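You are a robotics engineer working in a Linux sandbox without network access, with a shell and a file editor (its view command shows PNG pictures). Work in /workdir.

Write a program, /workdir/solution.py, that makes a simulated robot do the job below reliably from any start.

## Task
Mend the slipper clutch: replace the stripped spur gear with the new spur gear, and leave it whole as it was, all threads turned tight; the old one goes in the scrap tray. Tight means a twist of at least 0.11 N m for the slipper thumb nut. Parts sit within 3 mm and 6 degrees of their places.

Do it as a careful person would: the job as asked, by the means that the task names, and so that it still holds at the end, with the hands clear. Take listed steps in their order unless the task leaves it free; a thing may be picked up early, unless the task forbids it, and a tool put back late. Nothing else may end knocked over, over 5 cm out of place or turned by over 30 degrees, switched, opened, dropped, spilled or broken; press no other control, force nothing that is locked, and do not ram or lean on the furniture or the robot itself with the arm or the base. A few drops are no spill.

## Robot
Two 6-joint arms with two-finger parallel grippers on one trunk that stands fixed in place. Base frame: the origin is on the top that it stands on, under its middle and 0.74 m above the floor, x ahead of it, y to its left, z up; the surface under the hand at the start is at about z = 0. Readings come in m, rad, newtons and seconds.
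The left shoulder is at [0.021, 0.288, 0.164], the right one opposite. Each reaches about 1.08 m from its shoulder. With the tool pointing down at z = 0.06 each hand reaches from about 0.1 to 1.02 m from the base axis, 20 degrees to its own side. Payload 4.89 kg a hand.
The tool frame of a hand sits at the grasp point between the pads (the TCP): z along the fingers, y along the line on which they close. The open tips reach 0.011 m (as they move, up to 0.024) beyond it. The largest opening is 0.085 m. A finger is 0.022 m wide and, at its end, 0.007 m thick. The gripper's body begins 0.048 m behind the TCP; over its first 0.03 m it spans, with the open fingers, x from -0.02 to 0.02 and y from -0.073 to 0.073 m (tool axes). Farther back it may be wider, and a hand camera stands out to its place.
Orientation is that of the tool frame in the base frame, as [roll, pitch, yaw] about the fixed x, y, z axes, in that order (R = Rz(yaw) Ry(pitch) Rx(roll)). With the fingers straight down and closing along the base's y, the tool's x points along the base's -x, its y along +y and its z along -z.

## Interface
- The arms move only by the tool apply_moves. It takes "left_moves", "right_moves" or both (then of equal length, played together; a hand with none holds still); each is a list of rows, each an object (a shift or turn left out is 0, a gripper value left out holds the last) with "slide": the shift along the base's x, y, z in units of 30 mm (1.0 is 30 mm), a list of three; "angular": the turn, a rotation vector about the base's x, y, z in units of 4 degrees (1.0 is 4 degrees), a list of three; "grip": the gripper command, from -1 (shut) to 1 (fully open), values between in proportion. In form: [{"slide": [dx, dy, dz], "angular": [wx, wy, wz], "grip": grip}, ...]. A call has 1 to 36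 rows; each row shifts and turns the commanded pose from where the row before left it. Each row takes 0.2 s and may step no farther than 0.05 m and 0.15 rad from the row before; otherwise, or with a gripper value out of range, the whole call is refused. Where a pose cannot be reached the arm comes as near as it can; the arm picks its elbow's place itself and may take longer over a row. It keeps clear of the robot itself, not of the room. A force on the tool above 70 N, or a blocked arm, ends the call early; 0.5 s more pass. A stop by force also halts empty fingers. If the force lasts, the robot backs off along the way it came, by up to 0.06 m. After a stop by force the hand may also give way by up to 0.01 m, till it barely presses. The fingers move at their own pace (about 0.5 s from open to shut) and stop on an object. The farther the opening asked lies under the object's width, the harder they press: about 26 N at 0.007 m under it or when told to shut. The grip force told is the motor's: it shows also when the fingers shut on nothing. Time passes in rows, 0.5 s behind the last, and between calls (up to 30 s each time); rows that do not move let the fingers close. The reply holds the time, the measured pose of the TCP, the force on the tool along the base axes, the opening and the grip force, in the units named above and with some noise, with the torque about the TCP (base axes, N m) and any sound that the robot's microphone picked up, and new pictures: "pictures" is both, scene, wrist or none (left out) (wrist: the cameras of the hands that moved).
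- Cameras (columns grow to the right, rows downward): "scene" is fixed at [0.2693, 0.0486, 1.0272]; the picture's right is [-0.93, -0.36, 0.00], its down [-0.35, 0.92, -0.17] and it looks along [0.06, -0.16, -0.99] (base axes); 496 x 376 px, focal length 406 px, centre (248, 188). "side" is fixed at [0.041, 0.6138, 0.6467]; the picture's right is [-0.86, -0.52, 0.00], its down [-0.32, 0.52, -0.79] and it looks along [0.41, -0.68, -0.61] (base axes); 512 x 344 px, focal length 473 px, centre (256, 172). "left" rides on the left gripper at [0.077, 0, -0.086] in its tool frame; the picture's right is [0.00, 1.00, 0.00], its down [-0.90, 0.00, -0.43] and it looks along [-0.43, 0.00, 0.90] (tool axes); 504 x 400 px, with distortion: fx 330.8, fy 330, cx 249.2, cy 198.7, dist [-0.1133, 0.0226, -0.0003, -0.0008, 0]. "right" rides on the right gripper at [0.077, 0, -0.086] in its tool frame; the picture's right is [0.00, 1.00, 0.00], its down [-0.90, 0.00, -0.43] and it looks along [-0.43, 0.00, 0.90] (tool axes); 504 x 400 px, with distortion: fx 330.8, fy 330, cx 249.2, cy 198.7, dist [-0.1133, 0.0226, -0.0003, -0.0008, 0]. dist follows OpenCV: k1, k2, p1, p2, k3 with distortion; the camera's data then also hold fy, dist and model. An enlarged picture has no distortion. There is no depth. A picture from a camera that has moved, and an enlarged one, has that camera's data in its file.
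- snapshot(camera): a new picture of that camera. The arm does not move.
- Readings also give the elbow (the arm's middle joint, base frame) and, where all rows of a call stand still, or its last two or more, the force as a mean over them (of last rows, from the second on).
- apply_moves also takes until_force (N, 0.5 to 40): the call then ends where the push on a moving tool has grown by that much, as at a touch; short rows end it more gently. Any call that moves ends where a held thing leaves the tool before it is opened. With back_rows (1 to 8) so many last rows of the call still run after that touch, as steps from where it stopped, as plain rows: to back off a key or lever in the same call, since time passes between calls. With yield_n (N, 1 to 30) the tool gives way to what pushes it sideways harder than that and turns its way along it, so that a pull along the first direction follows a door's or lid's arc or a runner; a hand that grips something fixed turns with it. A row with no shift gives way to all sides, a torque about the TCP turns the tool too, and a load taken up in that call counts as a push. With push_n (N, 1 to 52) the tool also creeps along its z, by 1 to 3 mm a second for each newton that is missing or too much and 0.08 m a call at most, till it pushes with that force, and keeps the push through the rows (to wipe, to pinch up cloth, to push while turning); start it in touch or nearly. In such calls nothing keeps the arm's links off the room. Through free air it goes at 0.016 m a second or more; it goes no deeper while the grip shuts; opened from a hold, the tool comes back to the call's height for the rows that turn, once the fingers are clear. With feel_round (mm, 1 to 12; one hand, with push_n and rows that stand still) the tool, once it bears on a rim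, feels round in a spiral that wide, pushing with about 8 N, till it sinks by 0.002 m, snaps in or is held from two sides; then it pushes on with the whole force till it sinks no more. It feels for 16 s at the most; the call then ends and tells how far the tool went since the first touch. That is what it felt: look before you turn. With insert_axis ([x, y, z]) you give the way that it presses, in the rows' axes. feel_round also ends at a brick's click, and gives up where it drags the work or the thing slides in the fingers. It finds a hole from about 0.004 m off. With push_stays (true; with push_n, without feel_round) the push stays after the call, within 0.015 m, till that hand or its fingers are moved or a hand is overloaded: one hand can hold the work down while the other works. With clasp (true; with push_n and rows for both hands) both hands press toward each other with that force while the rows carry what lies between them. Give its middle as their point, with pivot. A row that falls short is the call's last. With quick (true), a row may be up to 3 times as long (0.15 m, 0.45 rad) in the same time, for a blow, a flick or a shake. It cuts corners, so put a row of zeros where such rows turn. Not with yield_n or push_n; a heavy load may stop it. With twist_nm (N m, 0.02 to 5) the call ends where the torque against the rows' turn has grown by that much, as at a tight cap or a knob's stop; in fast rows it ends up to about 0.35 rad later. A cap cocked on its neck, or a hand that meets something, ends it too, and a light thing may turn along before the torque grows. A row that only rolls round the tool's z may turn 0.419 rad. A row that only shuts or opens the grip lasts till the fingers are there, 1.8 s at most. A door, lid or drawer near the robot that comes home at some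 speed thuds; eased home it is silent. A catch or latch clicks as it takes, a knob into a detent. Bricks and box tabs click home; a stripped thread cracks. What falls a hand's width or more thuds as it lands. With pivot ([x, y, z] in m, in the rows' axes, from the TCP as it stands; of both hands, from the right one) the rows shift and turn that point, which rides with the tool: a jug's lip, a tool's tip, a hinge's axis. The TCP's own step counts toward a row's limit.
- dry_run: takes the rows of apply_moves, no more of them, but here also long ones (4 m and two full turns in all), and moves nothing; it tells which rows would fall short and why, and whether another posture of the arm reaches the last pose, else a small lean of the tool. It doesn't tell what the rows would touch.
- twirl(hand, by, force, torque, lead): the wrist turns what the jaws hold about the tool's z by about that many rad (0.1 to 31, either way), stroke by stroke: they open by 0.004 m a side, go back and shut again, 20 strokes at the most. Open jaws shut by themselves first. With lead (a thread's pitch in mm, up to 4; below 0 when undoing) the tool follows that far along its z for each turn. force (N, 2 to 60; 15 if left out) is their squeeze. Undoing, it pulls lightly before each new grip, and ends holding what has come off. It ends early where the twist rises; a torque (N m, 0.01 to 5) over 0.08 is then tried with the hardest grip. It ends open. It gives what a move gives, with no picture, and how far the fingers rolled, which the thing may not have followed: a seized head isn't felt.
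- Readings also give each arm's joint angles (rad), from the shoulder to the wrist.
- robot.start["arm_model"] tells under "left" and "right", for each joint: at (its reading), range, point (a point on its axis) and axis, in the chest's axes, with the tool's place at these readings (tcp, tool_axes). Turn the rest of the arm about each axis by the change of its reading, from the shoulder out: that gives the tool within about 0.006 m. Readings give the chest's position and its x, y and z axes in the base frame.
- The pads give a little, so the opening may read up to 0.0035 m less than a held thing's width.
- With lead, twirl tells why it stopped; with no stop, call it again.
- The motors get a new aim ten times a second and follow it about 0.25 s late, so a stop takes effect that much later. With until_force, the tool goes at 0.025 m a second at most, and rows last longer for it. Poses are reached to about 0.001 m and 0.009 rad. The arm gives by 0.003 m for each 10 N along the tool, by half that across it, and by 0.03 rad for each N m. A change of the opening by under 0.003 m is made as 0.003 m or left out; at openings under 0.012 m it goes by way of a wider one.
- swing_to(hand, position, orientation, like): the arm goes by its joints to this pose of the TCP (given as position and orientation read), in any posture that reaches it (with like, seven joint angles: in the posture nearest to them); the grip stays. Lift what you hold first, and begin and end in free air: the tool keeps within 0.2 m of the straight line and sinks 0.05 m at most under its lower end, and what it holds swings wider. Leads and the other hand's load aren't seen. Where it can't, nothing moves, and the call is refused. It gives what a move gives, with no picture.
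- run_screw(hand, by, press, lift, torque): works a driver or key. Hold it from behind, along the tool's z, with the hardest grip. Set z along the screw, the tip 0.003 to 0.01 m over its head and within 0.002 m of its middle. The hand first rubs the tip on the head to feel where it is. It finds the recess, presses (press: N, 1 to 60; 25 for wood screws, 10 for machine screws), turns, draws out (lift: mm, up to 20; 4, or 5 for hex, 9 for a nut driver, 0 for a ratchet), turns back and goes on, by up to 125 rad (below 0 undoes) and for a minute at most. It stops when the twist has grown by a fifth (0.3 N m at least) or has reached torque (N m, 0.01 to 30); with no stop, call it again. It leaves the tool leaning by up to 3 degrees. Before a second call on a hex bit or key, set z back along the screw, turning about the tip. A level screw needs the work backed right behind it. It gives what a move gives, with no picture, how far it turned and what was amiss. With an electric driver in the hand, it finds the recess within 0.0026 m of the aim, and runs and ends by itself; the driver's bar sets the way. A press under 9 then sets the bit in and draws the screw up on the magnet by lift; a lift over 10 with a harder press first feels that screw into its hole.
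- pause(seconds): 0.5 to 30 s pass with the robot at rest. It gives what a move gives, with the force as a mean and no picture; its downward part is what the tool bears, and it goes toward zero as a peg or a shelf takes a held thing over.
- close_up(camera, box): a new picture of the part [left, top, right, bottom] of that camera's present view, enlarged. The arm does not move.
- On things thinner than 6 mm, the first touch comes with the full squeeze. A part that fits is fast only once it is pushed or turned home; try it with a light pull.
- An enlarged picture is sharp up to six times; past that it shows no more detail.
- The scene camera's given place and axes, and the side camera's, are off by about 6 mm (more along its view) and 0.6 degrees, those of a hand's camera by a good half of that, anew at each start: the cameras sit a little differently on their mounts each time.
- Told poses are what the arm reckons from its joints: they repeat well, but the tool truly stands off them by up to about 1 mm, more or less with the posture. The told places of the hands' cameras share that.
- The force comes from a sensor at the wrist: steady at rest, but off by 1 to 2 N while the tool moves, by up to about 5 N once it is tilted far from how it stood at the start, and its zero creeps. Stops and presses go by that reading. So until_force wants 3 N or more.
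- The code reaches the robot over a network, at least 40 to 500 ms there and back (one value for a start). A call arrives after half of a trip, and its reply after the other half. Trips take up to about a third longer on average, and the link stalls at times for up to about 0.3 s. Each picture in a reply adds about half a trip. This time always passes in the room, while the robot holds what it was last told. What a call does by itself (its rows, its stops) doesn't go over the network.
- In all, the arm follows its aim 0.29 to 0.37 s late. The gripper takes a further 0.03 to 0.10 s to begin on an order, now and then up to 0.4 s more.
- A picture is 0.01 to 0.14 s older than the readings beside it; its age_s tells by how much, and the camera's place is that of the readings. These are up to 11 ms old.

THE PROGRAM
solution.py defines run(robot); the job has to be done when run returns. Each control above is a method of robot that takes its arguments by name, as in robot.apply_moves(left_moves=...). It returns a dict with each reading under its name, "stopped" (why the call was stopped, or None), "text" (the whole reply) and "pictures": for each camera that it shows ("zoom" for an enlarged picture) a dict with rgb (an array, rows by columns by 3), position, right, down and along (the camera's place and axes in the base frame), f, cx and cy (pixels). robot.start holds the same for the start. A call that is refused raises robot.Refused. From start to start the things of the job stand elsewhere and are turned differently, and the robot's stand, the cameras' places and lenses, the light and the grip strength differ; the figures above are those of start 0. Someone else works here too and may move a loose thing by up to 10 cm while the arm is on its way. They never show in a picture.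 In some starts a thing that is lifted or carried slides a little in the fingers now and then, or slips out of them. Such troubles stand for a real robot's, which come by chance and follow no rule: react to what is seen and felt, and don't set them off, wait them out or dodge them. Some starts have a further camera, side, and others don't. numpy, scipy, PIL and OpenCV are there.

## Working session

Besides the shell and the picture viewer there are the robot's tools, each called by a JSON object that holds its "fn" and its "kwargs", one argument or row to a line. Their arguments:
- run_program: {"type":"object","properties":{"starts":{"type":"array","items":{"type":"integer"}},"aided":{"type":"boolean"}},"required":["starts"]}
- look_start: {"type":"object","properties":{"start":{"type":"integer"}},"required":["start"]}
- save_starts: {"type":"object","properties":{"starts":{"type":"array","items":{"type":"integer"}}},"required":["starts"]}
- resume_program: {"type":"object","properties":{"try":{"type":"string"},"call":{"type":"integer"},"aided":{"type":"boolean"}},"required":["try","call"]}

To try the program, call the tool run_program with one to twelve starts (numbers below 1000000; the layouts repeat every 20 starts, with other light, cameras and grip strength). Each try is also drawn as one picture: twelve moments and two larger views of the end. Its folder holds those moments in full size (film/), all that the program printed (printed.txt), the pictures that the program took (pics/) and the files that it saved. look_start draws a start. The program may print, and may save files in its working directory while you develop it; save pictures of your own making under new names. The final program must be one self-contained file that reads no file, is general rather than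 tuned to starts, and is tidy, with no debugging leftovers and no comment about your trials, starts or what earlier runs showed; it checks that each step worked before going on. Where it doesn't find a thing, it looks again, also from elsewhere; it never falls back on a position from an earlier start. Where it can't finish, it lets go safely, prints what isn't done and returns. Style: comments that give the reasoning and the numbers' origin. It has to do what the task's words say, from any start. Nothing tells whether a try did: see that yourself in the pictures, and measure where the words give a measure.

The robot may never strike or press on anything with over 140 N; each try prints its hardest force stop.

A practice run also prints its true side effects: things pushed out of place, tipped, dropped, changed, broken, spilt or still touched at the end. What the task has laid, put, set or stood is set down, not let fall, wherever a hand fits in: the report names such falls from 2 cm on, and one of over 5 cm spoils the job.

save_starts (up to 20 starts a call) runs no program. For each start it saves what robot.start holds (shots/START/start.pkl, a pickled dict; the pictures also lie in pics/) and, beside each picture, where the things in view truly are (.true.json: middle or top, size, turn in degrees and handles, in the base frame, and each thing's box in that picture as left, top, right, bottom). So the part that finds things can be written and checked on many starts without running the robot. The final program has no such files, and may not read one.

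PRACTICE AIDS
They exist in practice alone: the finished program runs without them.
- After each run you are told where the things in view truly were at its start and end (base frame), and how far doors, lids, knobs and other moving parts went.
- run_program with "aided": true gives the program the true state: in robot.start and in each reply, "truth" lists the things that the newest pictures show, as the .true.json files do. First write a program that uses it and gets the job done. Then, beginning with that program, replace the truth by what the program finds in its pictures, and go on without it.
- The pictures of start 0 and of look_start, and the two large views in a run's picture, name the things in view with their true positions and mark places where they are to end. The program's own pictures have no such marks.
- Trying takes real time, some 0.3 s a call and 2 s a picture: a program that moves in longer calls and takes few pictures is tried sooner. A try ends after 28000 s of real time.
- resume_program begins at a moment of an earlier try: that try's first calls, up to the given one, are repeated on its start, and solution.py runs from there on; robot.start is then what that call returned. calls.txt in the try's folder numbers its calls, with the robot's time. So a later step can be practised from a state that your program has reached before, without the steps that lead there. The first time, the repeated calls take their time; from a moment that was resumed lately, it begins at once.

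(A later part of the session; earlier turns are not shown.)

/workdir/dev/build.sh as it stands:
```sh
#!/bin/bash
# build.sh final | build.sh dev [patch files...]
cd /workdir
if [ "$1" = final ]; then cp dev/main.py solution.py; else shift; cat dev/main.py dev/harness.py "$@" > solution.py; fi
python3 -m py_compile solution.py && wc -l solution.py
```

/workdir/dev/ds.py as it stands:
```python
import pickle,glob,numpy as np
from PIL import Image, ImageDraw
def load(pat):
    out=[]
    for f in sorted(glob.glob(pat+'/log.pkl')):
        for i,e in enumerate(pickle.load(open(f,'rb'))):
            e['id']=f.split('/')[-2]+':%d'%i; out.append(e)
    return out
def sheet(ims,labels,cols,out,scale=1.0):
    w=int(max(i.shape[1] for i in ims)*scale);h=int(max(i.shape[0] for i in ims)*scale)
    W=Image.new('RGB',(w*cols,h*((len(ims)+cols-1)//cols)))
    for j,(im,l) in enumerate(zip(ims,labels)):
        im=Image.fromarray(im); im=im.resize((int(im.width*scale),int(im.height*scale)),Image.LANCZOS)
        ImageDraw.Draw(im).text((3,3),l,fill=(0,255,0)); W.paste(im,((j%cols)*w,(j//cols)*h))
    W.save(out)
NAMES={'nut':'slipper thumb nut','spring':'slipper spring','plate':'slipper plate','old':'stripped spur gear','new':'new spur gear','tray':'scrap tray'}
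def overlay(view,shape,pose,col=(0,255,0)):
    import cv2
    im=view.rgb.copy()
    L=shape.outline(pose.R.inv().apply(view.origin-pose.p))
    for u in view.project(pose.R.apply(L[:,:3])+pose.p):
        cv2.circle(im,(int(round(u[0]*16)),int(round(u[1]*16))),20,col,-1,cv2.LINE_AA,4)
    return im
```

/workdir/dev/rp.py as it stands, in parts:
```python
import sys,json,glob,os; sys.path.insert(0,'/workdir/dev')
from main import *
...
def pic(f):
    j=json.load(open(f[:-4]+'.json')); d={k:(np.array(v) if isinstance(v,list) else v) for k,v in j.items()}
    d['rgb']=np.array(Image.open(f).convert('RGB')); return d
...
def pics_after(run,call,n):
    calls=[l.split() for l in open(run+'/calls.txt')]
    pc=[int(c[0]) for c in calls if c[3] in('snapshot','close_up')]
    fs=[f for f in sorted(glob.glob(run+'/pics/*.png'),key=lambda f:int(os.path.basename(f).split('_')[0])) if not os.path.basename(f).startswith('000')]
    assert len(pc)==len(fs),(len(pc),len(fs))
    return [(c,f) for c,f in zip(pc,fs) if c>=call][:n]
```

{"fn": "run_program", "kwargs": {
  "starts": [77226,730230,13227,240,241,242,243,244],
  "aided": true
}}

```text
start 77226: the program ran to its end; ended at 961 s after 350 calls; force stops 0; side effects: none; picture: runs/034_start77226/film.png
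truly, at the start (base frame, m): new spur gear middle [0.162, 0.167, 0.02], turned -90.0 degrees; slipper plate middle [0.162, 0.032, 0.093], turned -90.0 degrees; slipper spring middle [0.162, 0.032, 0.105], turned -90.0 degrees; slipper thumb nut middle [0.162, 0.032, 0.119], turned -90.0 degrees; stripped spur gear middle [0.162, 0.032, 0.085], turned -90.0 degrees; scrap tray top [0.162, -0.128, 0.013], turned -90.0 degrees; leaflet middle [0.425, 0.037, 0.133], turned -84.0 degrees
truly, at the end (base frame, m): new spur gear middle [0.163, 0.033, 0.085], turned -90.0 degrees; slipper plate middle [0.163, 0.033, 0.093], turned -90.0 degrees; slipper spring middle [0.163, 0.033, 0.105], turned -90.0 degrees; slipper thumb nut middle [0.163, 0.033, 0.119], turned 66.0 degrees; stripped spur gear middle [0.161, -0.129, 0.016], turned -1.0 degrees; scrap tray top [0.162, -0.128, 0.013], turned -90.0 degrees; clamped gearbox middle [0.155, 0.029, 0.065], turned -90.0 degrees; leaflet middle [0.425, 0.037, 0.133], turned -84.0 degrees; repair board middle [0.162, 0.032, 0.012], turned -90.0 degrees; scrap tray middle [0.162, -0.128, 0.018], turned -90.0 degrees
fitting the new gear: the new gear turned in the fingers on its way down
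The clutch is mended, with its thumb nut tightened to 0.18 N m.
END t=960 calls=350 cpu=21

start 730230: the program ran to its end; ended at 983 s after 381 calls; force stops 0; side effects: none; picture: runs/034_start730230/film.png
truly, at the start (base frame, m): new spur gear middle [0.312, 0.117, 0.02], turned -90.0 degrees; slipper plate middle [0.312, -0.018, 0.093], turned -90.0 degrees; slipper spring middle [0.312, -0.018, 0.105], turned -90.0 degrees; slipper thumb nut middle [0.312, -0.018, 0.119], turned -90.0 degrees; stripped spur gear middle [0.312, -0.018, 0.085], turned -90.0 degrees; scrap tray top [0.312, -0.178, 0.013], turned -90.0 degrees; leaflet middle [0.535, 0.083, 0.133], turned -92.0 degrees
truly, at the end (base frame, m): new spur gear middle [0.313, -0.018, 0.085], turned -90.0 degrees; slipper plate middle [0.313, -0.017, 0.093], turned -90.0 degrees; slipper spring middle [0.313, -0.018, 0.105], turned -90.0 degrees; slipper thumb nut middle [0.313, -0.018, 0.119], turned 56.0 degrees; stripped spur gear middle [0.312, -0.177, 0.016], turned 1.0 degrees; scrap tray top [0.312, -0.178, 0.013], turned -90.0 degrees; clamped gearbox middle [0.305, -0.022, 0.065], turned -90.0 degrees; leaflet middle [0.535, 0.083, 0.133], turned -92.0 degrees; repair board middle [0.312, -0.018, 0.012], turned -90.0 degrees; scrap tray middle [0.312, -0.178, 0.018], turned -90.0 degrees
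fitting the new gear: the new gear turned in the fingers on its way down
screwing on the thumb nut: the thumb nut is not where it should be
The clutch is mended, with its thumb nut tightened to 0.18 N m.
END t=983 calls=381 cpu=23

start 13227: the program ran to its end; ended at 829 s after 342 calls; force stops 0; side effects: none; picture: runs/034_start13227/film.png
truly, at the start (base frame, m): new spur gear middle [0.262, 0.117, 0.02], turned -90.0 degrees; slipper plate middle [0.262, -0.018, 0.093], turned -90.0 degrees; slipper spring middle [0.262, -0.018, 0.105], turned -90.0 degrees; slipper thumb nut middle [0.262, -0.018, 0.119], turned -90.0 degrees; stripped spur gear middle [0.262, -0.018, 0.085], turned -90.0 degrees; scrap tray top [0.262, -0.178, 0.013], turned -90.0 degrees; leaflet middle [0.547, 0.012, 0.133], turned -94.0 degrees; scrap tray middle [0.262, -0.178, 0.018], turned -90.0 degrees
truly, at the end (base frame, m): new spur gear middle [0.262, -0.018, 0.085], turned -90.0 degrees; slipper plate middle [0.262, -0.018, 0.093], turned -91.0 degrees; slipper spring middle [0.262, -0.018, 0.105], turned -91.0 degrees; slipper thumb nut middle [0.262, -0.018, 0.119], turned 53.0 degrees; stripped spur gear middle [0.261, -0.178, 0.016], turned -1.0 degrees; scrap tray top [0.262, -0.178, 0.013], turned -90.0 degrees; clamped gearbox middle [0.254, -0.022, 0.065], turned -90.0 degrees; repair board middle [0.262, -0.018, 0.012], turned -90.0 degrees; leaflet middle [0.547, 0.012, 0.133], turned -94.0 degrees; scrap tray middle [0.262, -0.178, 0.018], turned -90.0 degrees
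fitting the new gear: the new gear turned in the fingers on its way down
The clutch is mended, with its thumb nut tightened to 0.22 N m.
END t=829 calls=342 cpu=21

start 240: the program ran to its end; ended at 878 s after 343 calls; force stops 0; side effects: none; picture: runs/034_start240/film.png
truly, at the start (base frame, m): new spur gear middle [0.262, 0.117, 0.02], turned -90.0 degrees; slipper plate middle [0.262, -0.018, 0.093], turned -90.0 degrees; slipper thumb nut middle [0.262, -0.018, 0.119], turned -90.0 degrees; stripped spur gear middle [0.262, -0.018, 0.085], turned -90.0 degrees; scrap tray top [0.262, -0.178, 0.013], turned -90.0 degrees; leaflet middle [0.517, 0.057, 0.133], turned -88.0 degrees
truly, at the end (base frame, m): new spur gear middle [0.262, -0.017, 0.085], turned -89.0 degrees; slipper plate middle [0.262, -0.017, 0.093], turned -89.0 degrees; slipper thumb nut middle [0.262, -0.017, 0.119], turned 44.0 degrees; stripped spur gear middle [0.261, -0.176, 0.016], turned -8.0 degrees; scrap tray top [0.262, -0.176, 0.013], turned -90.0 degrees; clamped gearbox middle [0.254, -0.021, 0.065], turned -90.0 degrees; leaflet middle [0.517, 0.057, 0.133], turned -88.0 degrees; repair board middle [0.262, -0.018, 0.012], turned -90.0 degrees; scrap tray middle [0.262, -0.176, 0.018], turned -90.0 degrees
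fitting the new gear: the new gear turned in the fingers on its way down
The clutch is mended, with its thumb nut tightened to 0.21 N m.
END t=878 calls=343 cpu=21

start 241: the program ran to its end; ended at 821 s after 348 calls; force stops 0; side effects: none; picture: runs/034_start241/film.png
truly, at the start (base frame, m): new spur gear middle [0.212, 0.117, 0.02], turned -90.0 degrees; slipper plate middle [0.212, -0.018, 0.093], turned -90.0 degrees; slipper thumb nut middle [0.212, -0.018, 0.119], turned -90.0 degrees; stripped spur gear middle [0.212, -0.018, 0.085], turned -90.0 degrees; scrap tray top [0.212, -0.178, 0.013], turned -90.0 degrees; leaflet middle [0.473, -0.027, 0.133], turned -96.0 degrees; scrap tray middle [0.212, -0.178, 0.018], turned -90.0 degrees
truly, at the end (base frame, m): new spur gear middle [0.212, -0.018, 0.085], turned -90.0 degrees; slipper plate middle [0.212, -0.018, 0.093], turned -102.0 degrees; slipper thumb nut middle [0.211, -0.018, 0.119], turned 57.0 degrees; stripped spur gear middle [0.21, -0.178, 0.016], turned -1.0 degrees; scrap tray top [0.212, -0.178, 0.013], turned -90.0 degrees; clamped gearbox middle [0.203, -0.022, 0.065], turned -90.0 degrees; leaflet middle [0.473, -0.027, 0.133], turned -96.0 degrees; repair board middle [0.212, -0.018, 0.012], turned -90.0 degrees; scrap tray middle [0.212, -0.178, 0.018], turned -90.0 degrees
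fitting the new gear: the new gear turned in the fingers on its way down
The clutch is mended, with its thumb nut tightened to 0.23 N m.
END t=821 calls=348 cpu=24

start 242: the program ran to its end; ended at 972 s after 364 calls; force stops 0; side effects: none; picture: runs/034_start242/film.png
truly, at the start (base frame, m): new spur gear middle [0.312, 0.217, 0.02], turned -90.0 degrees; slipper plate middle [0.312, 0.082, 0.093], turned -90.0 degrees; slipper thumb nut middle [0.312, 0.082, 0.119], turned -90.0 degrees; stripped spur gear middle [0.312, 0.082, 0.085], turned -90.0 degrees; scrap tray top [0.312, -0.078, 0.013], turned -90.0 degrees; leaflet middle [0.559, 0.176, 0.133], turned -85.0 degrees; scrap tray middle [0.312, -0.078, 0.018], turned -90.0 degrees; clamped gearbox middle [0.304, 0.078, 0.065], turned -90.0 degrees; repair board middle [0.312, 0.082, 0.012], turned -90.0 degrees
truly, at the end (base frame, m): new spur gear middle [0.311, 0.082, 0.085], turned -89.0 degrees; slipper plate middle [0.311, 0.082, 0.093], turned -90.0 degrees; slipper thumb nut middle [0.311, 0.082, 0.119], turned 53.0 degrees; stripped spur gear middle [0.311, -0.079, 0.016], turned 0.0 degrees; scrap tray top [0.312, -0.079, 0.013], turned -90.0 degrees; clamped gearbox middle [0.303, 0.078, 0.065], turned -90.0 degrees; leaflet middle [0.559, 0.176, 0.133], turned -85.0 degrees; repair board middle [0.312, 0.082, 0.012], turned -90.0 degrees; scrap tray middle [0.312, -0.079, 0.018], turned -90.0 degrees
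fitting the new gear: the new gear turned in the fingers on its way down
screwing on the thumb nut: the thumb nut is not where it should be
The clutch is mended, with its thumb nut tightened to 0.19 N m.
END t=972 calls=364 cpu=24

start 243: the program ran to its end; ended at 971 s after 356 calls; force stops 0; side effects: none; picture: runs/034_start243/film.png
truly, at the start (base frame, m): new spur gear middle [0.212, 0.067, 0.02], turned -90.0 degrees; slipper plate middle [0.212, -0.068, 0.093], turned -90.0 degrees; slipper spring middle [0.212, -0.068, 0.105], turned -90.0 degrees; slipper thumb nut middle [0.212, -0.068, 0.119], turned -90.0 degrees; stripped spur gear middle [0.212, -0.068, 0.085], turned -90.0 degrees; scrap tray top [0.212, -0.228, 0.013], turned -90.0 degrees; leaflet middle [0.469, -0.166, 0.133], turned -97.0 degrees
truly, at the end (base frame, m): new spur gear middle [0.212, -0.067, 0.085], turned -90.0 degrees; slipper plate middle [0.212, -0.067, 0.093], turned -90.0 degrees; slipper spring middle [0.213, -0.068, 0.105], turned -69.0 degrees; slipper thumb nut middle [0.212, -0.067, 0.119], turned -174.0 degrees; stripped spur gear middle [0.212, -0.228, 0.016], turned 180.0 degrees; scrap tray top [0.212, -0.228, 0.013], turned -90.0 degrees; clamped gearbox middle [0.204, -0.071, 0.065], turned -90.0 degrees; leaflet middle [0.469, -0.166, 0.133], turned -97.0 degrees; repair board middle [0.212, -0.068, 0.012], turned -90.0 degrees; scrap tray middle [0.212, -0.228, 0.018], turned -90.0 degrees
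fitting the new gear: the new gear turned in the fingers on its way down
The clutch is mended, with its thumb nut tightened to 0.21 N m.
END t=971 calls=356 cpu=21

start 244: the program ran to its end; ended at 843 s after 335 calls; force stops 0; side effects: none; picture: runs/034_start244/film.png
truly, at the start (base frame, m): new spur gear middle [0.162, 0.117, 0.02], turned -90.0 degrees; slipper plate middle [0.162, -0.018, 0.093], turned -90.0 degrees; slipper spring middle [0.162, -0.018, 0.105], turned -90.0 degrees; slipper thumb nut middle [0.162, -0.018, 0.119], turned -90.0 degrees; stripped spur gear middle [0.162, -0.018, 0.085], turned -90.0 degrees; scrap tray top [0.162, -0.178, 0.013], turned -90.0 degrees; leaflet middle [0.435, 0.084, 0.133], turned -103.0 degrees; clamped gearbox middle [0.154, -0.022, 0.065], turned -90.0 degrees; repair board middle [0.162, -0.018, 0.012], turned -90.0 degrees
truly, at the end (base frame, m): new spur gear middle [0.163, -0.018, 0.085], turned -90.0 degrees; slipper plate middle [0.163, -0.018, 0.093], turned -90.0 degrees; slipper spring middle [0.163, -0.018, 0.105], turned -68.0 degrees; slipper thumb nut middle [0.163, -0.018, 0.119], turned -118.0 degrees; stripped spur gear middle [0.161, -0.178, 0.016], turned 1.0 degrees; scrap tray top [0.162, -0.178, 0.013], turned -90.0 degrees; clamped gearbox middle [0.155, -0.022, 0.065], turned -90.0 degrees; repair board middle [0.162, -0.018, 0.012], turned -90.0 degrees; leaflet middle [0.435, 0.084, 0.133], turned -103.0 degrees; scrap tray middle [0.162, -0.178, 0.018], turned -90.0 degrees
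fitting the new gear: the new gear turned in the fingers on its way down
The clutch is mended, with its thumb nut tightened to 0.22 N m.
END t=843 calls=335 cpu=31
```

```bash
cd /workdir && for s in 730230 242; do echo == $s; grep -v "colour " runs/034_start$s/out.txt | grep -B14 -A12 "nut is not where"; echo; grep -v "colour " runs/034_start$s/out.txt | grep -n "thumb nut" | head -20; done
```

```text
== 730230
  see #232 t=570 plate -> [-63.8 185.4  13.5] tilt 0 yaw 0 sc 0.80 | err [-0.   0.  -0.5] tilt 0
  see #234 t=574 plate -> [-63.8 185.7  13.5] tilt 0 yaw 0 sc 0.76 | err [ 0.1  0.3 -0.5] tilt 0
   SHORT #241 [249.2 167.5 175. ] [ -0.   -0.  -89.9] off [ 0.2 -0.2 -2.6] [ 0.1  0.2 -0.1] [ 0.5 -0.4  0.   2.3  1.9  1.6 -1.1]
  see #244 t=597 new gear -> [ 0.5  0.1 85. ] tilt 0 yaw 18 sc 0.68 | err [ 0.3 -0.2  0. ] tilt 0
  see #246 t=599 plate -> [  0.4  -0.9 130.3] tilt 1 yaw 0 sc 0.70 | err [ 0.7 -1.2 -0.7] tilt 0
  see #256 t=620 plate -> [-0.2  0.5 93.5] tilt 0 yaw 0 sc 0.73 | err [ 0.1  0.2 -0.5] tilt 0
  plan_grasp #257 t=620 spring -> [-74.2  96.1  34.3] tilt 180 yaw 90 sc 0.00 0.0280
  see #262 t=631 spring -> [-74.5  96.2  16. ] tilt 0 yaw 0 sc 0.82 | err [ 0.8 -0.1  0. ] tilt 0
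  see #264 t=635 spring -> [-74.6  96.7  16. ] tilt 0 yaw 0 sc 0.76 | err [0.7 0.4 0. ] tilt 0
  see #271 t=652 plate -> [ 0.   0.2 93.5] tilt 0 yaw 0 sc 0.73 | err [ 0.3 -0.  -0.5] tilt 0
  see #273 t=655 spring -> [  1.2   0.9 133.6] tilt 0 yaw -0 sc 0.64 | err [ 0.5 -0.1 -0.4] tilt 1
  see #282 t=672 spring -> [ -0.3  -0.4 105. ] tilt 0 yaw 0 sc 0.74 | err [ 1.  -0.4  0. ] tilt 0
  plan_grasp #283 t=672 thumb nut -> [ 71.1 109.8  35.3] tilt 180 yaw 90 sc 0.00 0.0380
  see #288 t=683 thumb nut -> None
screwing on the thumb nut: the thumb nut is not where it should be
  identify #293 t=691 thumb nut -> [ 43.  163.6  12. ] tilt 4 yaw -0 sc 0.76 | err [ 2.4  1.5 -4. ] tilt 0
  measure #304 t=708 thumb nut -> [ 41.3 162.4  16. ] tilt 0 yaw -0 sc 0.74 | err [0.6 0.4 0. ] tilt 0
  plan_grasp #305 t=708 thumb nut -> [ 41.3 162.4  35.3] tilt 180 yaw 90 sc 0.00 0.0380
  see #310 t=721 thumb nut -> [ 41.3 162.3  16. ] tilt 0 yaw -0 sc 0.77 | err [0.6 0.3 0. ] tilt 0
  see #312 t=726 thumb nut -> [ 41.  162.4  16. ] tilt 0 yaw -0 sc 0.89 | err [0.3 0.4 0. ] tilt 0
   SHORT #319 [353.1 144.2 175. ] [ -0.    0.  -90.3] off [ 0.6  1.  -1.8] [-0.  -0.3  0.2] [ 0.4 -0.2  0.   2.2  2.   1.6 -1.2]
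  see #322 t=747 plate -> [-0.3  0.  93.5] tilt 0 yaw 0 sc 0.66 | err [ 0.   0.  -0.5] tilt 0
  see #324 t=749 thumb nut -> [  0.4  -1.  133.2] tilt 1 yaw 0 sc 0.68 | err [ 0.5 -1.  -0.8] tilt 2
   apply_moves #327 t=759  [0.3128, -0.0183, 0.1422] [-0.3, 0.4, 0.7] [-0.03, -0.02, -0.02] stopped in row 3 (left hand): it sank and bears again, or is held from 
   twirl #329 t=821 17.628 [0.3129, -0.0182, 0.1379] [0.2, 0.2, -0.4] [-0.03, 0.02, 0.0] None 
  centre_on_nut #334 t=828  -> 0.0016
   twirl #335 t=888 15.708 [0.3125, -0.0166, 0.1372] [0.2, -0.2, -0.1] [0.04, 0.03, -0.01] None 

4:  plan_grasp #54 t=78 thumb nut -> [  0.    0.  138.3] tilt 180 yaw 90 sc 0.00 0.0380
5:  see #59 t=88 thumb nut -> [ -0.1   0.  119. ] tilt 0 yaw 0 sc 0.71 | err [0.5 0.1 0. ] tilt 0
6:  see #61 t=92 thumb nut -> [ -0.   -0.2 119. ] tilt 0 yaw 0 sc 0.87 | err [ 0.6 -0.1  0. ] tilt 0
13:  see #93 t=306 thumb nut -> [ 71.8 109.7  16. ] tilt 0 yaw 0 sc 0.74 | err [ 0.5 -0.2  0. ] tilt 0
57:  plan_grasp #283 t=672 thumb nut -> [ 71.1 109.8  35.3] tilt 180 yaw 90 sc 0.00 0.0380
58:  see #288 t=683 thumb nut -> None
59:screwing on the thumb nut: the thumb nut is not where it should be
60:  identify #293 t=691 thumb nut -> [ 43.  163.6  12. ] tilt 4 yaw -0 sc 0.76 | err [ 2.4  1.5 -4. ] tilt 0
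61:  measure #304 t=708 thumb nut -> [ 41.3 162.4  16. ] tilt 0 yaw -0 sc 0.74 | err [0.6 0.4 0. ] tilt 0
62:  plan_grasp #305 t=708 thumb nut -> [ 41.3 162.4  35.3] tilt 180 yaw 90 sc 0.00 0.0380
63:  see #310 t=721 thumb nut -> [ 41.3 162.3  16. ] tilt 0 yaw -0 sc 0.77 | err [0.6 0.3 0. ] tilt 0
64:  see #312 t=726 thumb nut -> [ 41.  162.4  16. ] tilt 0 yaw -0 sc 0.89 | err [0.3 0.4 0. ] tilt 0
67:  see #324 t=749 thumb nut -> [  0.4  -1.  133.2] tilt 1 yaw 0 sc 0.68 | err [ 0.5 -1.  -0.8] tilt 2
75:  plan_grasp #351 t=938 thumb nut -> [  0.3   0.4 138.2] tilt 180 yaw 90 sc 0.00 0.0380
76:  see #357 t=946 thumb nut -> [  0.4   0.2 118.9] tilt 0 yaw 0 sc 0.72 | err [ 0.4  0.2 -0.1] tilt 0
77:  see #359 t=950 thumb nut -> [  0.4   0.1 118.9] tilt 0 yaw 0 sc 0.81 | err [ 0.4  0.1 -0.1] tilt 0
81:The clutch is mended, with its thumb nut tightened to 0.18 N m.
== 242
  see #221 t=567 plate -> [ 66.  183.9  13.5] tilt 0 yaw 0 sc 0.77 | err [-0.3 -0.6 -0.5] tilt 0
   SHORT #224 [377.9 265.5 175. ] [ -0.   -0.  -89.9] off [-0.3 -0.4  2.3] [0.3 0.3 0.2] [ 0.1 -0.3  0.   2.3  2.   1.6 -1.5]
  see #227 t=584 new gear -> [ 0.1 -0.6 85. ] tilt 0 yaw 18 sc 0.64 | err [-0.1 -0.1  0. ] tilt 0
  see #229 t=587 plate -> [ -0.7   0.6 132.1] tilt 0 yaw -0 sc 0.68 | err [ 0.3 -0.5  0.1] tilt 0
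   apply_moves #236 t=604  [0.3115, 0.0807, 0.1139] [0.7, -0.6, 1.0] [0.08, 0.1, 0.0] stopped in row 3 (left hand): it sank and bears again, or is held from 
  see #240 t=609 plate -> [-0.3  0.1 93.5] tilt 0 yaw 0 sc 0.71 | err [-0.3 -0.  -0.5] tilt 0
  plan_grasp #241 t=609 spring -> [-75.4  97.2  34.3] tilt 180 yaw 90 sc 0.00 0.0280
  see #246 t=620 spring -> [-75.2  97.3  16. ] tilt 0 yaw 0 sc 0.81 | err [-0.3 -0.8  0. ] tilt 0
  see #248 t=624 spring -> [-75.   97.4  16. ] tilt 0 yaw 0 sc 0.79 | err [-0.1 -0.7  0. ] tilt 0
  see #255 t=642 plate -> [-0.6  0.  93.5] tilt 0 yaw 0 sc 0.72 | err [-0.7 -0.  -0.5] tilt 0
  see #257 t=644 spring -> [ -0.2  -0.3 134. ] tilt 0 yaw -0 sc 0.61 | err [ 0.1 -0.3 -0. ] tilt 0
  see #262 t=656 spring -> [  0.2  -0.2 105. ] tilt 0 yaw 0 sc 0.75 | err [ 0.5 -0.3  0. ] tilt 0
  plan_grasp #263 t=656 thumb nut -> [ 70.2 110.3  35.3] tilt 180 yaw 90 sc 0.00 0.0380
  see #268 t=668 thumb nut -> None
screwing on the thumb nut: the thumb nut is not where it should be
  identify #273 t=676 thumb nut -> [ 55.  186.3  16.3] tilt 4 yaw -0 sc 0.77 | err [ 0.3 -1.7  0.3] tilt 0
  measure #284 t=694 thumb nut -> [ 54.8 187.   16. ] tilt 0 yaw -0 sc 0.79 | err [ 0.1 -1.   0. ] tilt 0
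  plan_grasp #285 t=694 thumb nut -> [ 54.8 187.   35.3] tilt 180 yaw 90 sc 0.00 0.0380
   SHORT #286 [366.1 268.  175. ] [ -0.   0. -90.] off [ 2.4 -0.4  0.6] [-0.5 -0.   0.4] [ 0.1 -0.4  0.   2.3  2.   1.6 -1.5]
  see #290 t=708 thumb nut -> [ 54.9 187.2  16. ] tilt 0 yaw -0 sc 0.74 | err [ 0.2 -0.9  0. ] tilt 0
  see #292 t=712 thumb nut -> [ 54.7 187.   16. ] tilt 0 yaw -0 sc 0.87 | err [-0.  -1.1  0. ] tilt 0
  see #302 t=734 plate -> [ 0.2 -0.1 93.5] tilt 0 yaw 0 sc 0.64 | err [-0.4 -0.1 -0.5] tilt 0
  see #304 t=736 thumb nut -> [ -1.   -0.2 136. ] tilt 0 yaw 0 sc 0.68 | err [-0.4 -0.3  0. ] tilt 0
   twirl #311 t=807 17.453 [0.3112, 0.0822, 0.1381] [0.7, -0.7, 0.4] [0.09, 0.11, -0.02] None 
  centre_on_nut #318 t=816  -> 0.0024
   twirl #319 t=876 15.708 [0.3113, 0.0822, 0.1382] [0.5, -0.7, 0.3] [0.09, 0.07, -0.01] None 
  centre_on_nut #322 t=880  -> 0.0005

4:  plan_grasp #54 t=80 thumb nut -> [  0.    0.  138.3] tilt 180 yaw 90 sc 0.00 0.0380
5:  see #59 t=90 thumb nut -> [  0.1   0.  119. ] tilt 0 yaw 0 sc 0.70 | err [-0.2 -0.4  0. ] tilt 0
6:  see #61 t=94 thumb nut -> [  0.1  -0.1 119. ] tilt 0 yaw 0 sc 0.85 | err [-0.2 -0.5  0. ] tilt 0
13:  see #87 t=303 thumb nut -> [ 69.8 109.7  16. ] tilt 0 yaw 0 sc 0.72 | err [-0.4 -0.7  0. ] tilt 0
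57:  plan_grasp #263 t=656 thumb nut -> [ 70.2 110.3  35.3] tilt 180 yaw 90 sc 0.00 0.0380
58:  see #268 t=668 thumb nut -> None
59:screwing on the thumb nut: the thumb nut is not where it should be
60:  identify #273 t=676 thumb nut -> [ 55.  186.3  16.3] tilt 4 yaw -0 sc 0.77 | err [ 0.3 -1.7  0.3] tilt 0
61:  measure #284 t=694 thumb nut -> [ 54.8 187.   16. ] tilt 0 yaw -0 sc 0.79 | err [ 0.1 -1.   0. ] tilt 0
62:  plan_grasp #285 t=694 thumb nut -> [ 54.8 187.   35.3] tilt 180 yaw 90 sc 0.00 0.0380
64:  see #290 t=708 thumb nut -> [ 54.9 187.2  16. ] tilt 0 yaw -0 sc 0.74 | err [ 0.2 -0.9  0. ] tilt 0
65:  see #292 t=712 thumb nut -> [ 54.7 187.   16. ] tilt 0 yaw -0 sc 0.87 | err [-0.  -1.1  0. ] tilt 0
67:  see #304 t=736 thumb nut -> [ -1.   -0.2 136. ] tilt 0 yaw 0 sc 0.68 | err [-0.4 -0.3  0. ] tilt 0
74:  plan_grasp #331 t=923 thumb nut -> [ -0.5   1.1 138.2] tilt 180 yaw 90 sc 0.00 0.0380
75:  see #337 t=931 thumb nut -> [ -0.4   1.1 118.9] tilt 0 yaw 0 sc 0.72 | err [ 0.1  0.  -0.1] tilt 0
76:  see #339 t=935 thumb nut -> [ -0.4   1.  118.9] tilt 0 yaw 0 sc 0.84 | err [ 0.1 -0.1 -0.1] tilt 0
80:The clutch is mended, with its thumb nut tightened to 0.19 N m.
```

```bash
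cd /workdir && cat > /tmp/seq3.py <<'E'
import sys; sys.path.insert(0,'/workdir/dev')
from rp import *
def strip(run,cs):
    ims=[]
    for c0 in cs:
        c,f=pics_after(run,c0,1)[0]
        im=cv2.resize(pic(f)['rgb'],(378,300)); cv2.putText(im,str(c),(5,20),0,0.7,(0,255,0),2); ims.append(im)
    return np.hstack(ims)
Image.fromarray(np.vstack([strip('runs/034_start730230',(93,288,289,310)),strip('runs/034_start242',(87,268,269,290))])).save('/tmp/seq.png')
E
python3 /tmp/seq3.py; dev/build.sh dev dev/p_drop.py
```

```text
1492 solution.py
```

View /tmp/seq.png

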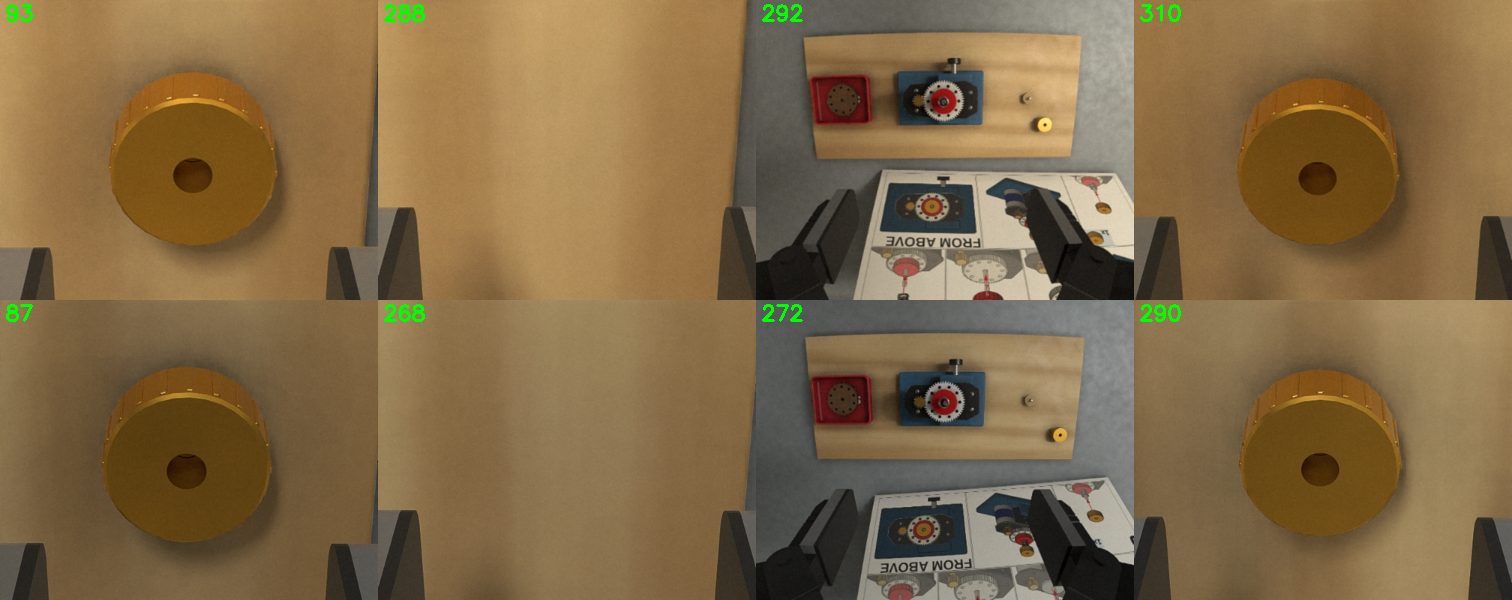

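{"fn": "run_program", "kwargs": {
  "starts": [245,246,247,248,249,250,251,252,253,254,255,256],
  "aided": true
}}

```text
start 245: the program ran to its end; ended at 837 s after 385 calls; force stops 0; side effects: none; picture: runs/035_start245/film.png
truly, at the start (base frame, m): new spur gear middle [0.162, 0.217, 0.02], turned -90.0 degrees; slipper plate middle [0.162, 0.082, 0.093], turned -90.0 degrees; slipper thumb nut middle [0.162, 0.082, 0.119], turned -90.0 degrees; stripped spur gear middle [0.162, 0.082, 0.085], turned -90.0 degrees; scrap tray top [0.162, -0.078, 0.013], turned -90.0 degrees; leaflet middle [0.451, 0.085, 0.133], turned -86.0 degrees; clamped gearbox middle [0.154, 0.078, 0.065], turned -90.0 degrees; repair board middle [0.162, 0.082, 0.012], turned -90.0 degrees; scrap tray middle [0.162, -0.078, 0.018], turned -90.0 degrees
truly, at the end (base frame, m): new spur gear middle [0.162, 0.082, 0.085], turned -90.0 degrees; slipper plate middle [0.163, 0.082, 0.093], turned -90.0 degrees; slipper thumb nut middle [0.162, 0.082, 0.119], turned 59.0 degrees; stripped spur gear middle [0.16, -0.077, 0.016], turned 1.0 degrees; scrap tray top [0.162, -0.077, 0.013], turned -90.0 degrees; clamped gearbox middle [0.154, 0.078, 0.065], turned -90.0 degrees; repair board middle [0.162, 0.082, 0.012], turned -90.0 degrees; leaflet middle [0.451, 0.085, 0.133], turned -86.0 degrees; scrap tray middle [0.162, -0.077, 0.018], turned -90.0 degrees
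PLAN {'new gear': 3, 'spring': 3}
DROP spring at [74. 31. 38.] call 110
DROP new gear at [ -0.  -2. 129.] call 208
fitting the new gear: the new gear slipped out of the fingers
The clutch is mended, with its thumb nut tightened to 0.17 N m.
END t=837 calls=385 cpu=45

start 246: the program ran to its end; ended at 888 s after 407 calls; force stops 0; side effects: none; picture: runs/035_start246/film.png
truly, at the start (base frame, m): new spur gear middle [0.162, 0.167, 0.02], turned -90.0 degrees; slipper plate middle [0.162, 0.032, 0.093], turned -90.0 degrees; slipper thumb nut middle [0.162, 0.032, 0.119], turned -90.0 degrees; stripped spur gear middle [0.162, 0.032, 0.085], turned -90.0 degrees; scrap tray top [0.162, -0.128, 0.013], turned -90.0 degrees; leaflet middle [0.425, 0.037, 0.133], turned -84.0 degrees; clamped gearbox middle [0.154, 0.028, 0.065], turned -90.0 degrees; scrap tray middle [0.162, -0.128, 0.018], turned -90.0 degrees; repair board middle [0.162, 0.032, 0.012], turned -90.0 degrees
truly, at the end (base frame, m): new spur gear middle [0.162, 0.032, 0.085], turned -90.0 degrees; slipper plate middle [0.162, 0.032, 0.093], turned -90.0 degrees; slipper thumb nut middle [0.162, 0.032, 0.119], turned 66.0 degrees; stripped spur gear middle [0.161, -0.128, 0.016], turned 0.0 degrees; scrap tray top [0.162, -0.128, 0.013], turned -90.0 degrees; clamped gearbox middle [0.154, 0.028, 0.065], turned -90.0 degrees; leaflet middle [0.425, 0.037, 0.133], turned -84.0 degrees; repair board middle [0.162, 0.032, 0.012], turned -90.0 degrees; scrap tray middle [0.162, -0.128, 0.018], turned -90.0 degrees
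PLAN {'new gear': 1, 'spring': 1}
DROP spring at [ 53.  23. 175.] call 104
taking off the spring: the spring slipped out of the fingers
DROP new gear at [ -0.  86. 188.] call 220
fitting the new gear: the new gear slipped out of the fingers
The clutch is mended, with its thumb nut tightened to 0.18 N m.
END t=888 calls=407 cpu=40

start 247: the program ran to its end; ended at 921 s after 383 calls; force stops 0; side effects: none; picture: runs/035_start247/film.png
truly, at the start (base frame, m): new spur gear middle [0.262, 0.117, 0.02], turned -90.0 degrees; slipper plate middle [0.262, -0.018, 0.093], turned -90.0 degrees; slipper spring middle [0.262, -0.018, 0.105], turned -90.0 degrees; slipper thumb nut middle [0.262, -0.018, 0.119], turned -90.0 degrees; stripped spur gear middle [0.262, -0.018, 0.085], turned -90.0 degrees; scrap tray top [0.262, -0.178, 0.013], turned -90.0 degrees; leaflet middle [0.547, 0.012, 0.133], turned -94.0 degrees; scrap tray middle [0.262, -0.178, 0.018], turned -90.0 degrees; clamped gearbox middle [0.254, -0.022, 0.065], turned -90.0 degrees
truly, at the end (base frame, m): new spur gear middle [0.262, -0.017, 0.085], turned -90.0 degrees; slipper plate middle [0.263, -0.017, 0.093], turned 5.0 degrees; slipper spring middle [0.263, -0.017, 0.105], turned -50.0 degrees; slipper thumb nut middle [0.263, -0.017, 0.119], turned 55.0 degrees; stripped spur gear middle [0.262, -0.177, 0.016], turned 1.0 degrees; scrap tray top [0.262, -0.177, 0.013], turned -90.0 degrees; clamped gearbox middle [0.255, -0.021, 0.065], turned -90.0 degrees; repair board middle [0.262, -0.018, 0.012], turned -90.0 degrees; leaflet middle [0.547, 0.012, 0.133], turned -94.0 degrees; scrap tray middle [0.262, -0.177, 0.018], turned -90.0 degrees
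PLAN {'spring': 1, 'plate': 6}
DROP spring at [ 63.  86. 175.] call 106
taking off the spring: the spring slipped out of the fingers
DROP plate at [  1.   0. 169.] call 244
fitting the plate: the plate slipped out of the fingers
The clutch is mended, with its thumb nut tightened to 0.20 N m.
END t=921 calls=383 cpu=27

start 248: the program ran to its end; ended at 949 s after 433 calls; force stops 0; side effects: none; picture: runs/035_start248/film.png
truly, at the start (base frame, m): new spur gear middle [0.162, 0.167, 0.02], turned -90.0 degrees; slipper plate middle [0.162, 0.032, 0.093], turned -90.0 degrees; slipper thumb nut middle [0.162, 0.032, 0.119], turned -90.0 degrees; stripped spur gear middle [0.162, 0.032, 0.085], turned -90.0 degrees; scrap tray top [0.162, -0.128, 0.013], turned -90.0 degrees; leaflet middle [0.411, 0.147, 0.133], turned -84.0 degrees; scrap tray middle [0.162, -0.128, 0.018], turned -90.0 degrees; clamped gearbox middle [0.154, 0.028, 0.065], turned -90.0 degrees; repair board middle [0.162, 0.032, 0.012], turned -90.0 degrees
truly, at the end (base frame, m): new spur gear middle [0.164, 0.032, 0.085], turned -91.0 degrees; slipper plate middle [0.164, 0.032, 0.093], turned -103.0 degrees; slipper thumb nut middle [0.164, 0.032, 0.119], turned 67.0 degrees; stripped spur gear middle [0.162, -0.129, 0.016], turned 157.0 degrees; scrap tray top [0.162, -0.129, 0.013], turned -90.0 degrees; clamped gearbox middle [0.156, 0.028, 0.065], turned -91.0 degrees; repair board middle [0.162, 0.031, 0.012], turned -90.0 degrees; leaflet middle [0.411, 0.147, 0.133], turned -84.0 degrees; scrap tray middle [0.162, -0.129, 0.018], turned -90.0 degrees
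PLAN {'stripped gear': 2, 'new gear': 3}
DROP stripped gear at [  -2. -159.  127.] call 146
putting the stripped gear in the tray: the stripped gear slipped out of the fingers
putting the stripped gear in the tray: the hand was stopped on its way
putting the stripped gear in the tray: the hand was stopped on its way
DROP new gear at [ -1.  -1. 141.] call 231
fitting the new gear: the new gear slipped out of the fingers
screwing on the thumb nut: the thumb nut is not where it should be
The clutch is mended, with its thumb nut tightened to 0.18 N m.
END t=949 calls=433 cpu=54

start 249: the program ran to its end; ended at 982 s after 396 calls; force stops 0; side effects: none; picture: runs/035_start249/film.png
truly, at the start (base frame, m): new spur gear middle [0.262, 0.167, 0.02], turned -90.0 degrees; slipper plate middle [0.262, 0.032, 0.093], turned -90.0 degrees; slipper thumb nut middle [0.262, 0.032, 0.119], turned -90.0 degrees; stripped spur gear middle [0.262, 0.032, 0.085], turned -90.0 degrees; scrap tray top [0.262, -0.128, 0.013], turned -90.0 degrees; leaflet middle [0.493, 0.123, 0.133], turned -93.0 degrees; clamped gearbox middle [0.254, 0.028, 0.065], turned -90.0 degrees; repair board middle [0.262, 0.032, 0.012], turned -90.0 degrees
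truly, at the end (base frame, m): new spur gear middle [0.263, 0.032, 0.085], turned -90.0 degrees; slipper plate middle [0.263, 0.032, 0.093], turned -90.0 degrees; slipper thumb nut middle [0.262, 0.032, 0.119], turned 56.0 degrees; stripped spur gear middle [0.262, -0.126, 0.016], turned 0.0 degrees; scrap tray top [0.262, -0.126, 0.013], turned -90.0 degrees; clamped gearbox middle [0.254, 0.028, 0.065], turned -90.0 degrees; leaflet middle [0.493, 0.123, 0.133], turned -93.0 degrees; repair board middle [0.262, 0.032, 0.012], turned -90.0 degrees; scrap tray middle [0.262, -0.126, 0.018], turned -90.0 degrees
PLAN {'thumb nut': 4, 'new gear': 1}
DROP new gear at [ -1.  84. 189.] call 175
fitting the new gear: the new gear slipped out of the fingers
DROP thumb nut at [-71. 109. 126.] call 293
screwing on the thumb nut: the thumb nut slipped out of the fingers
The clutch is mended, with its thumb nut tightened to 0.20 N m.
END t=982 calls=396 cpu=28

start 250: the program ran to its end; ended at 1013 s after 410 calls; force stops 0; side effects: spur old was dropped, not set down; picture: runs/035_start250/film.png
truly, at the start (base frame, m): new spur gear middle [0.312, 0.117, 0.02], turned -90.0 degrees; slipper plate middle [0.312, -0.018, 0.093], turned -90.0 degrees; slipper thumb nut middle [0.312, -0.018, 0.119], turned -90.0 degrees; stripped spur gear middle [0.312, -0.018, 0.085], turned -90.0 degrees; scrap tray top [0.312, -0.178, 0.013], turned -90.0 degrees; leaflet middle [0.535, 0.083, 0.133], turned -92.0 degrees; clamped gearbox middle [0.304, -0.022, 0.065], turned -90.0 degrees; repair board middle [0.312, -0.018, 0.012], turned -90.0 degrees
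truly, at the end (base frame, m): new spur gear middle [0.312, -0.018, 0.085], turned -91.0 degrees; slipper plate middle [0.312, -0.018, 0.093], turned -91.0 degrees; slipper thumb nut middle [0.312, -0.018, 0.119], turned 56.0 degrees; stripped spur gear middle [0.31, -0.178, 0.016], turned 157.0 degrees; scrap tray top [0.312, -0.178, 0.013], turned -90.0 degrees; clamped gearbox middle [0.304, -0.022, 0.065], turned -90.0 degrees; leaflet middle [0.535, 0.083, 0.133], turned -92.0 degrees; repair board middle [0.312, -0.018, 0.012], turned -90.0 degrees; scrap tray middle [0.312, -0.178, 0.018], turned -90.0 degrees
PLAN {'stripped gear': 2, 'new gear': 2}
DROP stripped gear at [  -2. -160.  143.] call 159
putting the stripped gear in the tray: the stripped gear slipped out of the fingers
putting the stripped gear in the tray: the hand was stopped on its way
DROP new gear at [ -0.   0. 176.] call 231
fitting the new gear: the new gear slipped out of the fingers
The clutch is mended, with its thumb nut tightened to 0.17 N m.
END t=1013 calls=410 cpu=49

start 251: the program ran to its end; ended at 963 s after 387 calls; force stops 0; side effects: none; picture: runs/035_start251/film.png
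truly, at the start (base frame, m): new spur gear middle [0.312, 0.217, 0.02], turned -90.0 degrees; slipper plate middle [0.312, 0.082, 0.093], turned -90.0 degrees; slipper thumb nut middle [0.312, 0.082, 0.119], turned -90.0 degrees; stripped spur gear middle [0.312, 0.082, 0.085], turned -90.0 degrees; scrap tray top [0.312, -0.078, 0.013], turned -90.0 degrees; leaflet middle [0.581, 0.149, 0.133], turned -78.0 degrees; scrap tray middle [0.312, -0.078, 0.018], turned -90.0 degrees; clamped gearbox middle [0.304, 0.078, 0.065], turned -90.0 degrees
truly, at the end (base frame, m): new spur gear middle [0.312, 0.082, 0.085], turned -90.0 degrees; slipper plate middle [0.312, 0.082, 0.093], turned -99.0 degrees; slipper spring middle [0.313, 0.081, 0.105], turned -91.0 degrees; slipper thumb nut middle [0.312, 0.082, 0.119], turned 56.0 degrees; stripped spur gear middle [0.311, -0.078, 0.016], turned 152.0 degrees; scrap tray top [0.312, -0.078, 0.013], turned -90.0 degrees; clamped gearbox middle [0.304, 0.078, 0.065], turned -90.0 degrees; leaflet middle [0.581, 0.149, 0.133], turned -78.0 degrees; repair board middle [0.312, 0.082, 0.012], turned -90.0 degrees; scrap tray middle [0.312, -0.078, 0.018], turned -90.0 degrees
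PLAN {'spring': 4, 'stripped gear': 2}
DROP stripped gear at [  -1. -160.   88.] call 149
putting the stripped gear in the tray: the stripped gear slipped out of the fingers
DROP spring at [-74.  97. 159.] call 270
fitting the spring: the spring slipped out of the fingers
The clutch is mended, with its thumb nut tightened to 0.18 N m.
END t=963 calls=387 cpu=32

start 252: the program ran to its end; ended at 928 s after 412 calls; force stops 0; side effects: none; picture: runs/035_start252/film.png
truly, at the start (base frame, m): new spur gear middle [0.212, 0.217, 0.02], turned -90.0 degrees; slipper plate middle [0.212, 0.082, 0.093], turned -90.0 degrees; slipper spring middle [0.212, 0.082, 0.105], turned -90.0 degrees; slipper thumb nut middle [0.212, 0.082, 0.119], turned -90.0 degrees; stripped spur gear middle [0.212, 0.082, 0.085], turned -90.0 degrees; scrap tray top [0.212, -0.078, 0.013], turned -90.0 degrees; leaflet middle [0.461, 0.152, 0.133], turned -96.0 degrees; clamped gearbox middle [0.204, 0.078, 0.065], turned -90.0 degrees; scrap tray middle [0.212, -0.078, 0.018], turned -90.0 degrees; repair board middle [0.212, 0.082, 0.012], turned -90.0 degrees
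truly, at the end (base frame, m): new spur gear middle [0.211, 0.083, 0.085], turned -90.0 degrees; slipper plate middle [0.212, 0.083, 0.093], turned -90.0 degrees; slipper spring middle [0.212, 0.082, 0.105], turned -111.0 degrees; slipper thumb nut middle [0.211, 0.083, 0.119], turned 38.0 degrees; stripped spur gear middle [0.21, -0.077, 0.016], turned 1.0 degrees; scrap tray top [0.212, -0.077, 0.013], turned -90.0 degrees; clamped gearbox middle [0.203, 0.079, 0.065], turned -90.0 degrees; leaflet middle [0.461, 0.152, 0.133], turned -96.0 degrees; repair board middle [0.212, 0.082, 0.012], turned -90.0 degrees; scrap tray middle [0.212, -0.077, 0.018], turned -90.0 degrees
PLAN {'new gear': 2, 'plate': 2}
DROP plate at [ 66. -92. 128.] call 137
taking off the plate: the plate slipped out of the fingers
DROP new gear at [  0.   1. 194.] call 226
fitting the new gear: the new gear slipped out of the fingers
The clutch is mended, with its thumb nut tightened to 0.18 N m.
END t=928 calls=412 cpu=48

start 253: the program ran to its end; ended at 874 s after 341 calls; force stops 0; side effects: none; picture: runs/035_start253/film.png
truly, at the start (base frame, m): new spur gear middle [0.262, 0.217, 0.02], turned -90.0 degrees; slipper plate middle [0.262, 0.082, 0.093], turned -90.0 degrees; slipper thumb nut middle [0.262, 0.082, 0.119], turned -90.0 degrees; stripped spur gear middle [0.262, 0.082, 0.085], turned -90.0 degrees; scrap tray top [0.262, -0.078, 0.013], turned -90.0 degrees; leaflet middle [0.537, 0.02, 0.133], turned -99.0 degrees; clamped gearbox middle [0.254, 0.078, 0.065], turned -90.0 degrees; scrap tray middle [0.262, -0.078, 0.018], turned -90.0 degrees; repair board middle [0.262, 0.082, 0.012], turned -90.0 degrees
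truly, at the end (base frame, m): new spur gear middle [0.262, 0.082, 0.085], turned -90.0 degrees; slipper plate middle [0.262, 0.082, 0.093], turned -90.0 degrees; slipper thumb nut middle [0.262, 0.082, 0.119], turned 56.0 degrees; stripped spur gear middle [0.262, -0.075, 0.016], turned 0.0 degrees; scrap tray top [0.262, -0.076, 0.013], turned -90.0 degrees; clamped gearbox middle [0.254, 0.078, 0.065], turned -90.0 degrees; repair board middle [0.262, 0.082, 0.012], turned -90.0 degrees; leaflet middle [0.537, 0.02, 0.133], turned -99.0 degrees; scrap tray middle [0.262, -0.076, 0.018], turned -90.0 degrees
PLAN {'thumb nut': 7, 'spring': 2}
DROP spring at [77. 30. 65.] call 105
taking off the spring: the spring slipped out of the fingers
The clutch is mended, with its thumb nut tightened to 0.21 N m.
END t=874 calls=341 cpu=40

start 254: the simulator could not run this start; take another

start 255: the program ran to its end; ended at 2261 s after 1184 calls; force stops 0; side effects: none; picture: runs/035_start255/film.png
truly, at the start (base frame, m): new spur gear middle [0.212, 0.217, 0.02], turned -90.0 degrees; slipper plate middle [0.212, 0.082, 0.093], turned -90.0 degrees; slipper thumb nut middle [0.212, 0.082, 0.119], turned -90.0 degrees; stripped spur gear middle [0.212, 0.082, 0.085], turned -90.0 degrees; scrap tray top [0.212, -0.078, 0.013], turned -90.0 degrees; leaflet middle [0.464, 0.134, 0.133], turned -88.0 degrees
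truly, at the end (base frame, m): new spur gear middle [0.212, 0.082, 0.085], turned -90.0 degrees; slipper plate middle [0.213, 0.082, 0.094], turned -89.0 degrees; slipper spring middle [0.321, 0.013, 0.007], turned -165.0 degrees; slipper thumb nut middle [0.282, 0.193, 0.016], turned 74.0 degrees; stripped spur gear middle [0.211, -0.079, 0.016], turned 0.0 degrees; scrap tray top [0.212, -0.078, 0.013], turned -90.0 degrees; clamped gearbox middle [0.204, 0.078, 0.065], turned -90.0 degrees; repair board middle [0.212, 0.082, 0.012], turned -90.0 degrees; scrap tray middle [0.212, -0.078, 0.018], turned -90.0 degrees; leaflet middle [0.464, 0.134, 0.133], turned -88.0 degrees
PLAN {'spring': 5, 'plate': 7}
DROP plate at [ -0.   0. 133.] call 215
DROP spring at [  7.  -4. 209.] call 239
fitting the spring: the spring slipped out of the fingers
fitting the spring: the fingers cannot get at the spring
fitting the spring: the fingers cannot get at the spring
fitting the spring: the fingers cannot get at the spring
fitting the spring: the fingers cannot get at the spring
fitting the spring: the fingers cannot get at the spring
fitting the spring: the fingers cannot get at the spring
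Not done: fitting the spring; screwing on the thumb nut; tightening the thumb nut; checking the tray
END t=2261 calls=1184 cpu=656

start 256: the program ran to its end; ended at 1021 s after 423 calls; force stops 0; side effects: none; picture: runs/035_start256/film.png
truly, at the start (base frame, m): new spur gear middle [0.262, 0.067, 0.02], turned -90.0 degrees; slipper plate middle [0.262, -0.068, 0.093], turned -90.0 degrees; slipper thumb nut middle [0.262, -0.068, 0.119], turned -90.0 degrees; stripped spur gear middle [0.262, -0.068, 0.085], turned -90.0 degrees; scrap tray top [0.262, -0.228, 0.013], turned -90.0 degrees; leaflet middle [0.491, -0.195, 0.133], turned -93.0 degrees; clamped gearbox middle [0.254, -0.072, 0.065], turned -90.0 degrees; repair board middle [0.262, -0.068, 0.012], turned -90.0 degrees
truly, at the end (base frame, m): new spur gear middle [0.259, -0.068, 0.085], turned -91.0 degrees; slipper plate middle [0.259, -0.067, 0.093], turned -91.0 degrees; slipper thumb nut middle [0.259, -0.067, 0.119], turned 59.0 degrees; stripped spur gear middle [0.26, -0.227, 0.016], turned 0.0 degrees; scrap tray top [0.262, -0.227, 0.013], turned -90.0 degrees; clamped gearbox middle [0.251, -0.071, 0.065], turned -91.0 degrees; leaflet middle [0.491, -0.195, 0.133], turned -93.0 degrees; repair board middle [0.262, -0.068, 0.012], turned -90.0 degrees; scrap tray middle [0.262, -0.227, 0.018], turned -90.0 degrees
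PLAN {'new gear': 1, 'thumb nut': 2}
DROP thumb nut at [ 69. 108. 116.] call 89
taking off the thumb nut: the thumb nut slipped out of the fingers
DROP new gear at [ -1.  73. 189.] call 226
fitting the new gear: the new gear slipped out of the fingers
fitting the plate: the plate is not where it should be
The clutch is mended, with its thumb nut tightened to 0.19 N m.
END t=1021 calls=423 cpu=31
```

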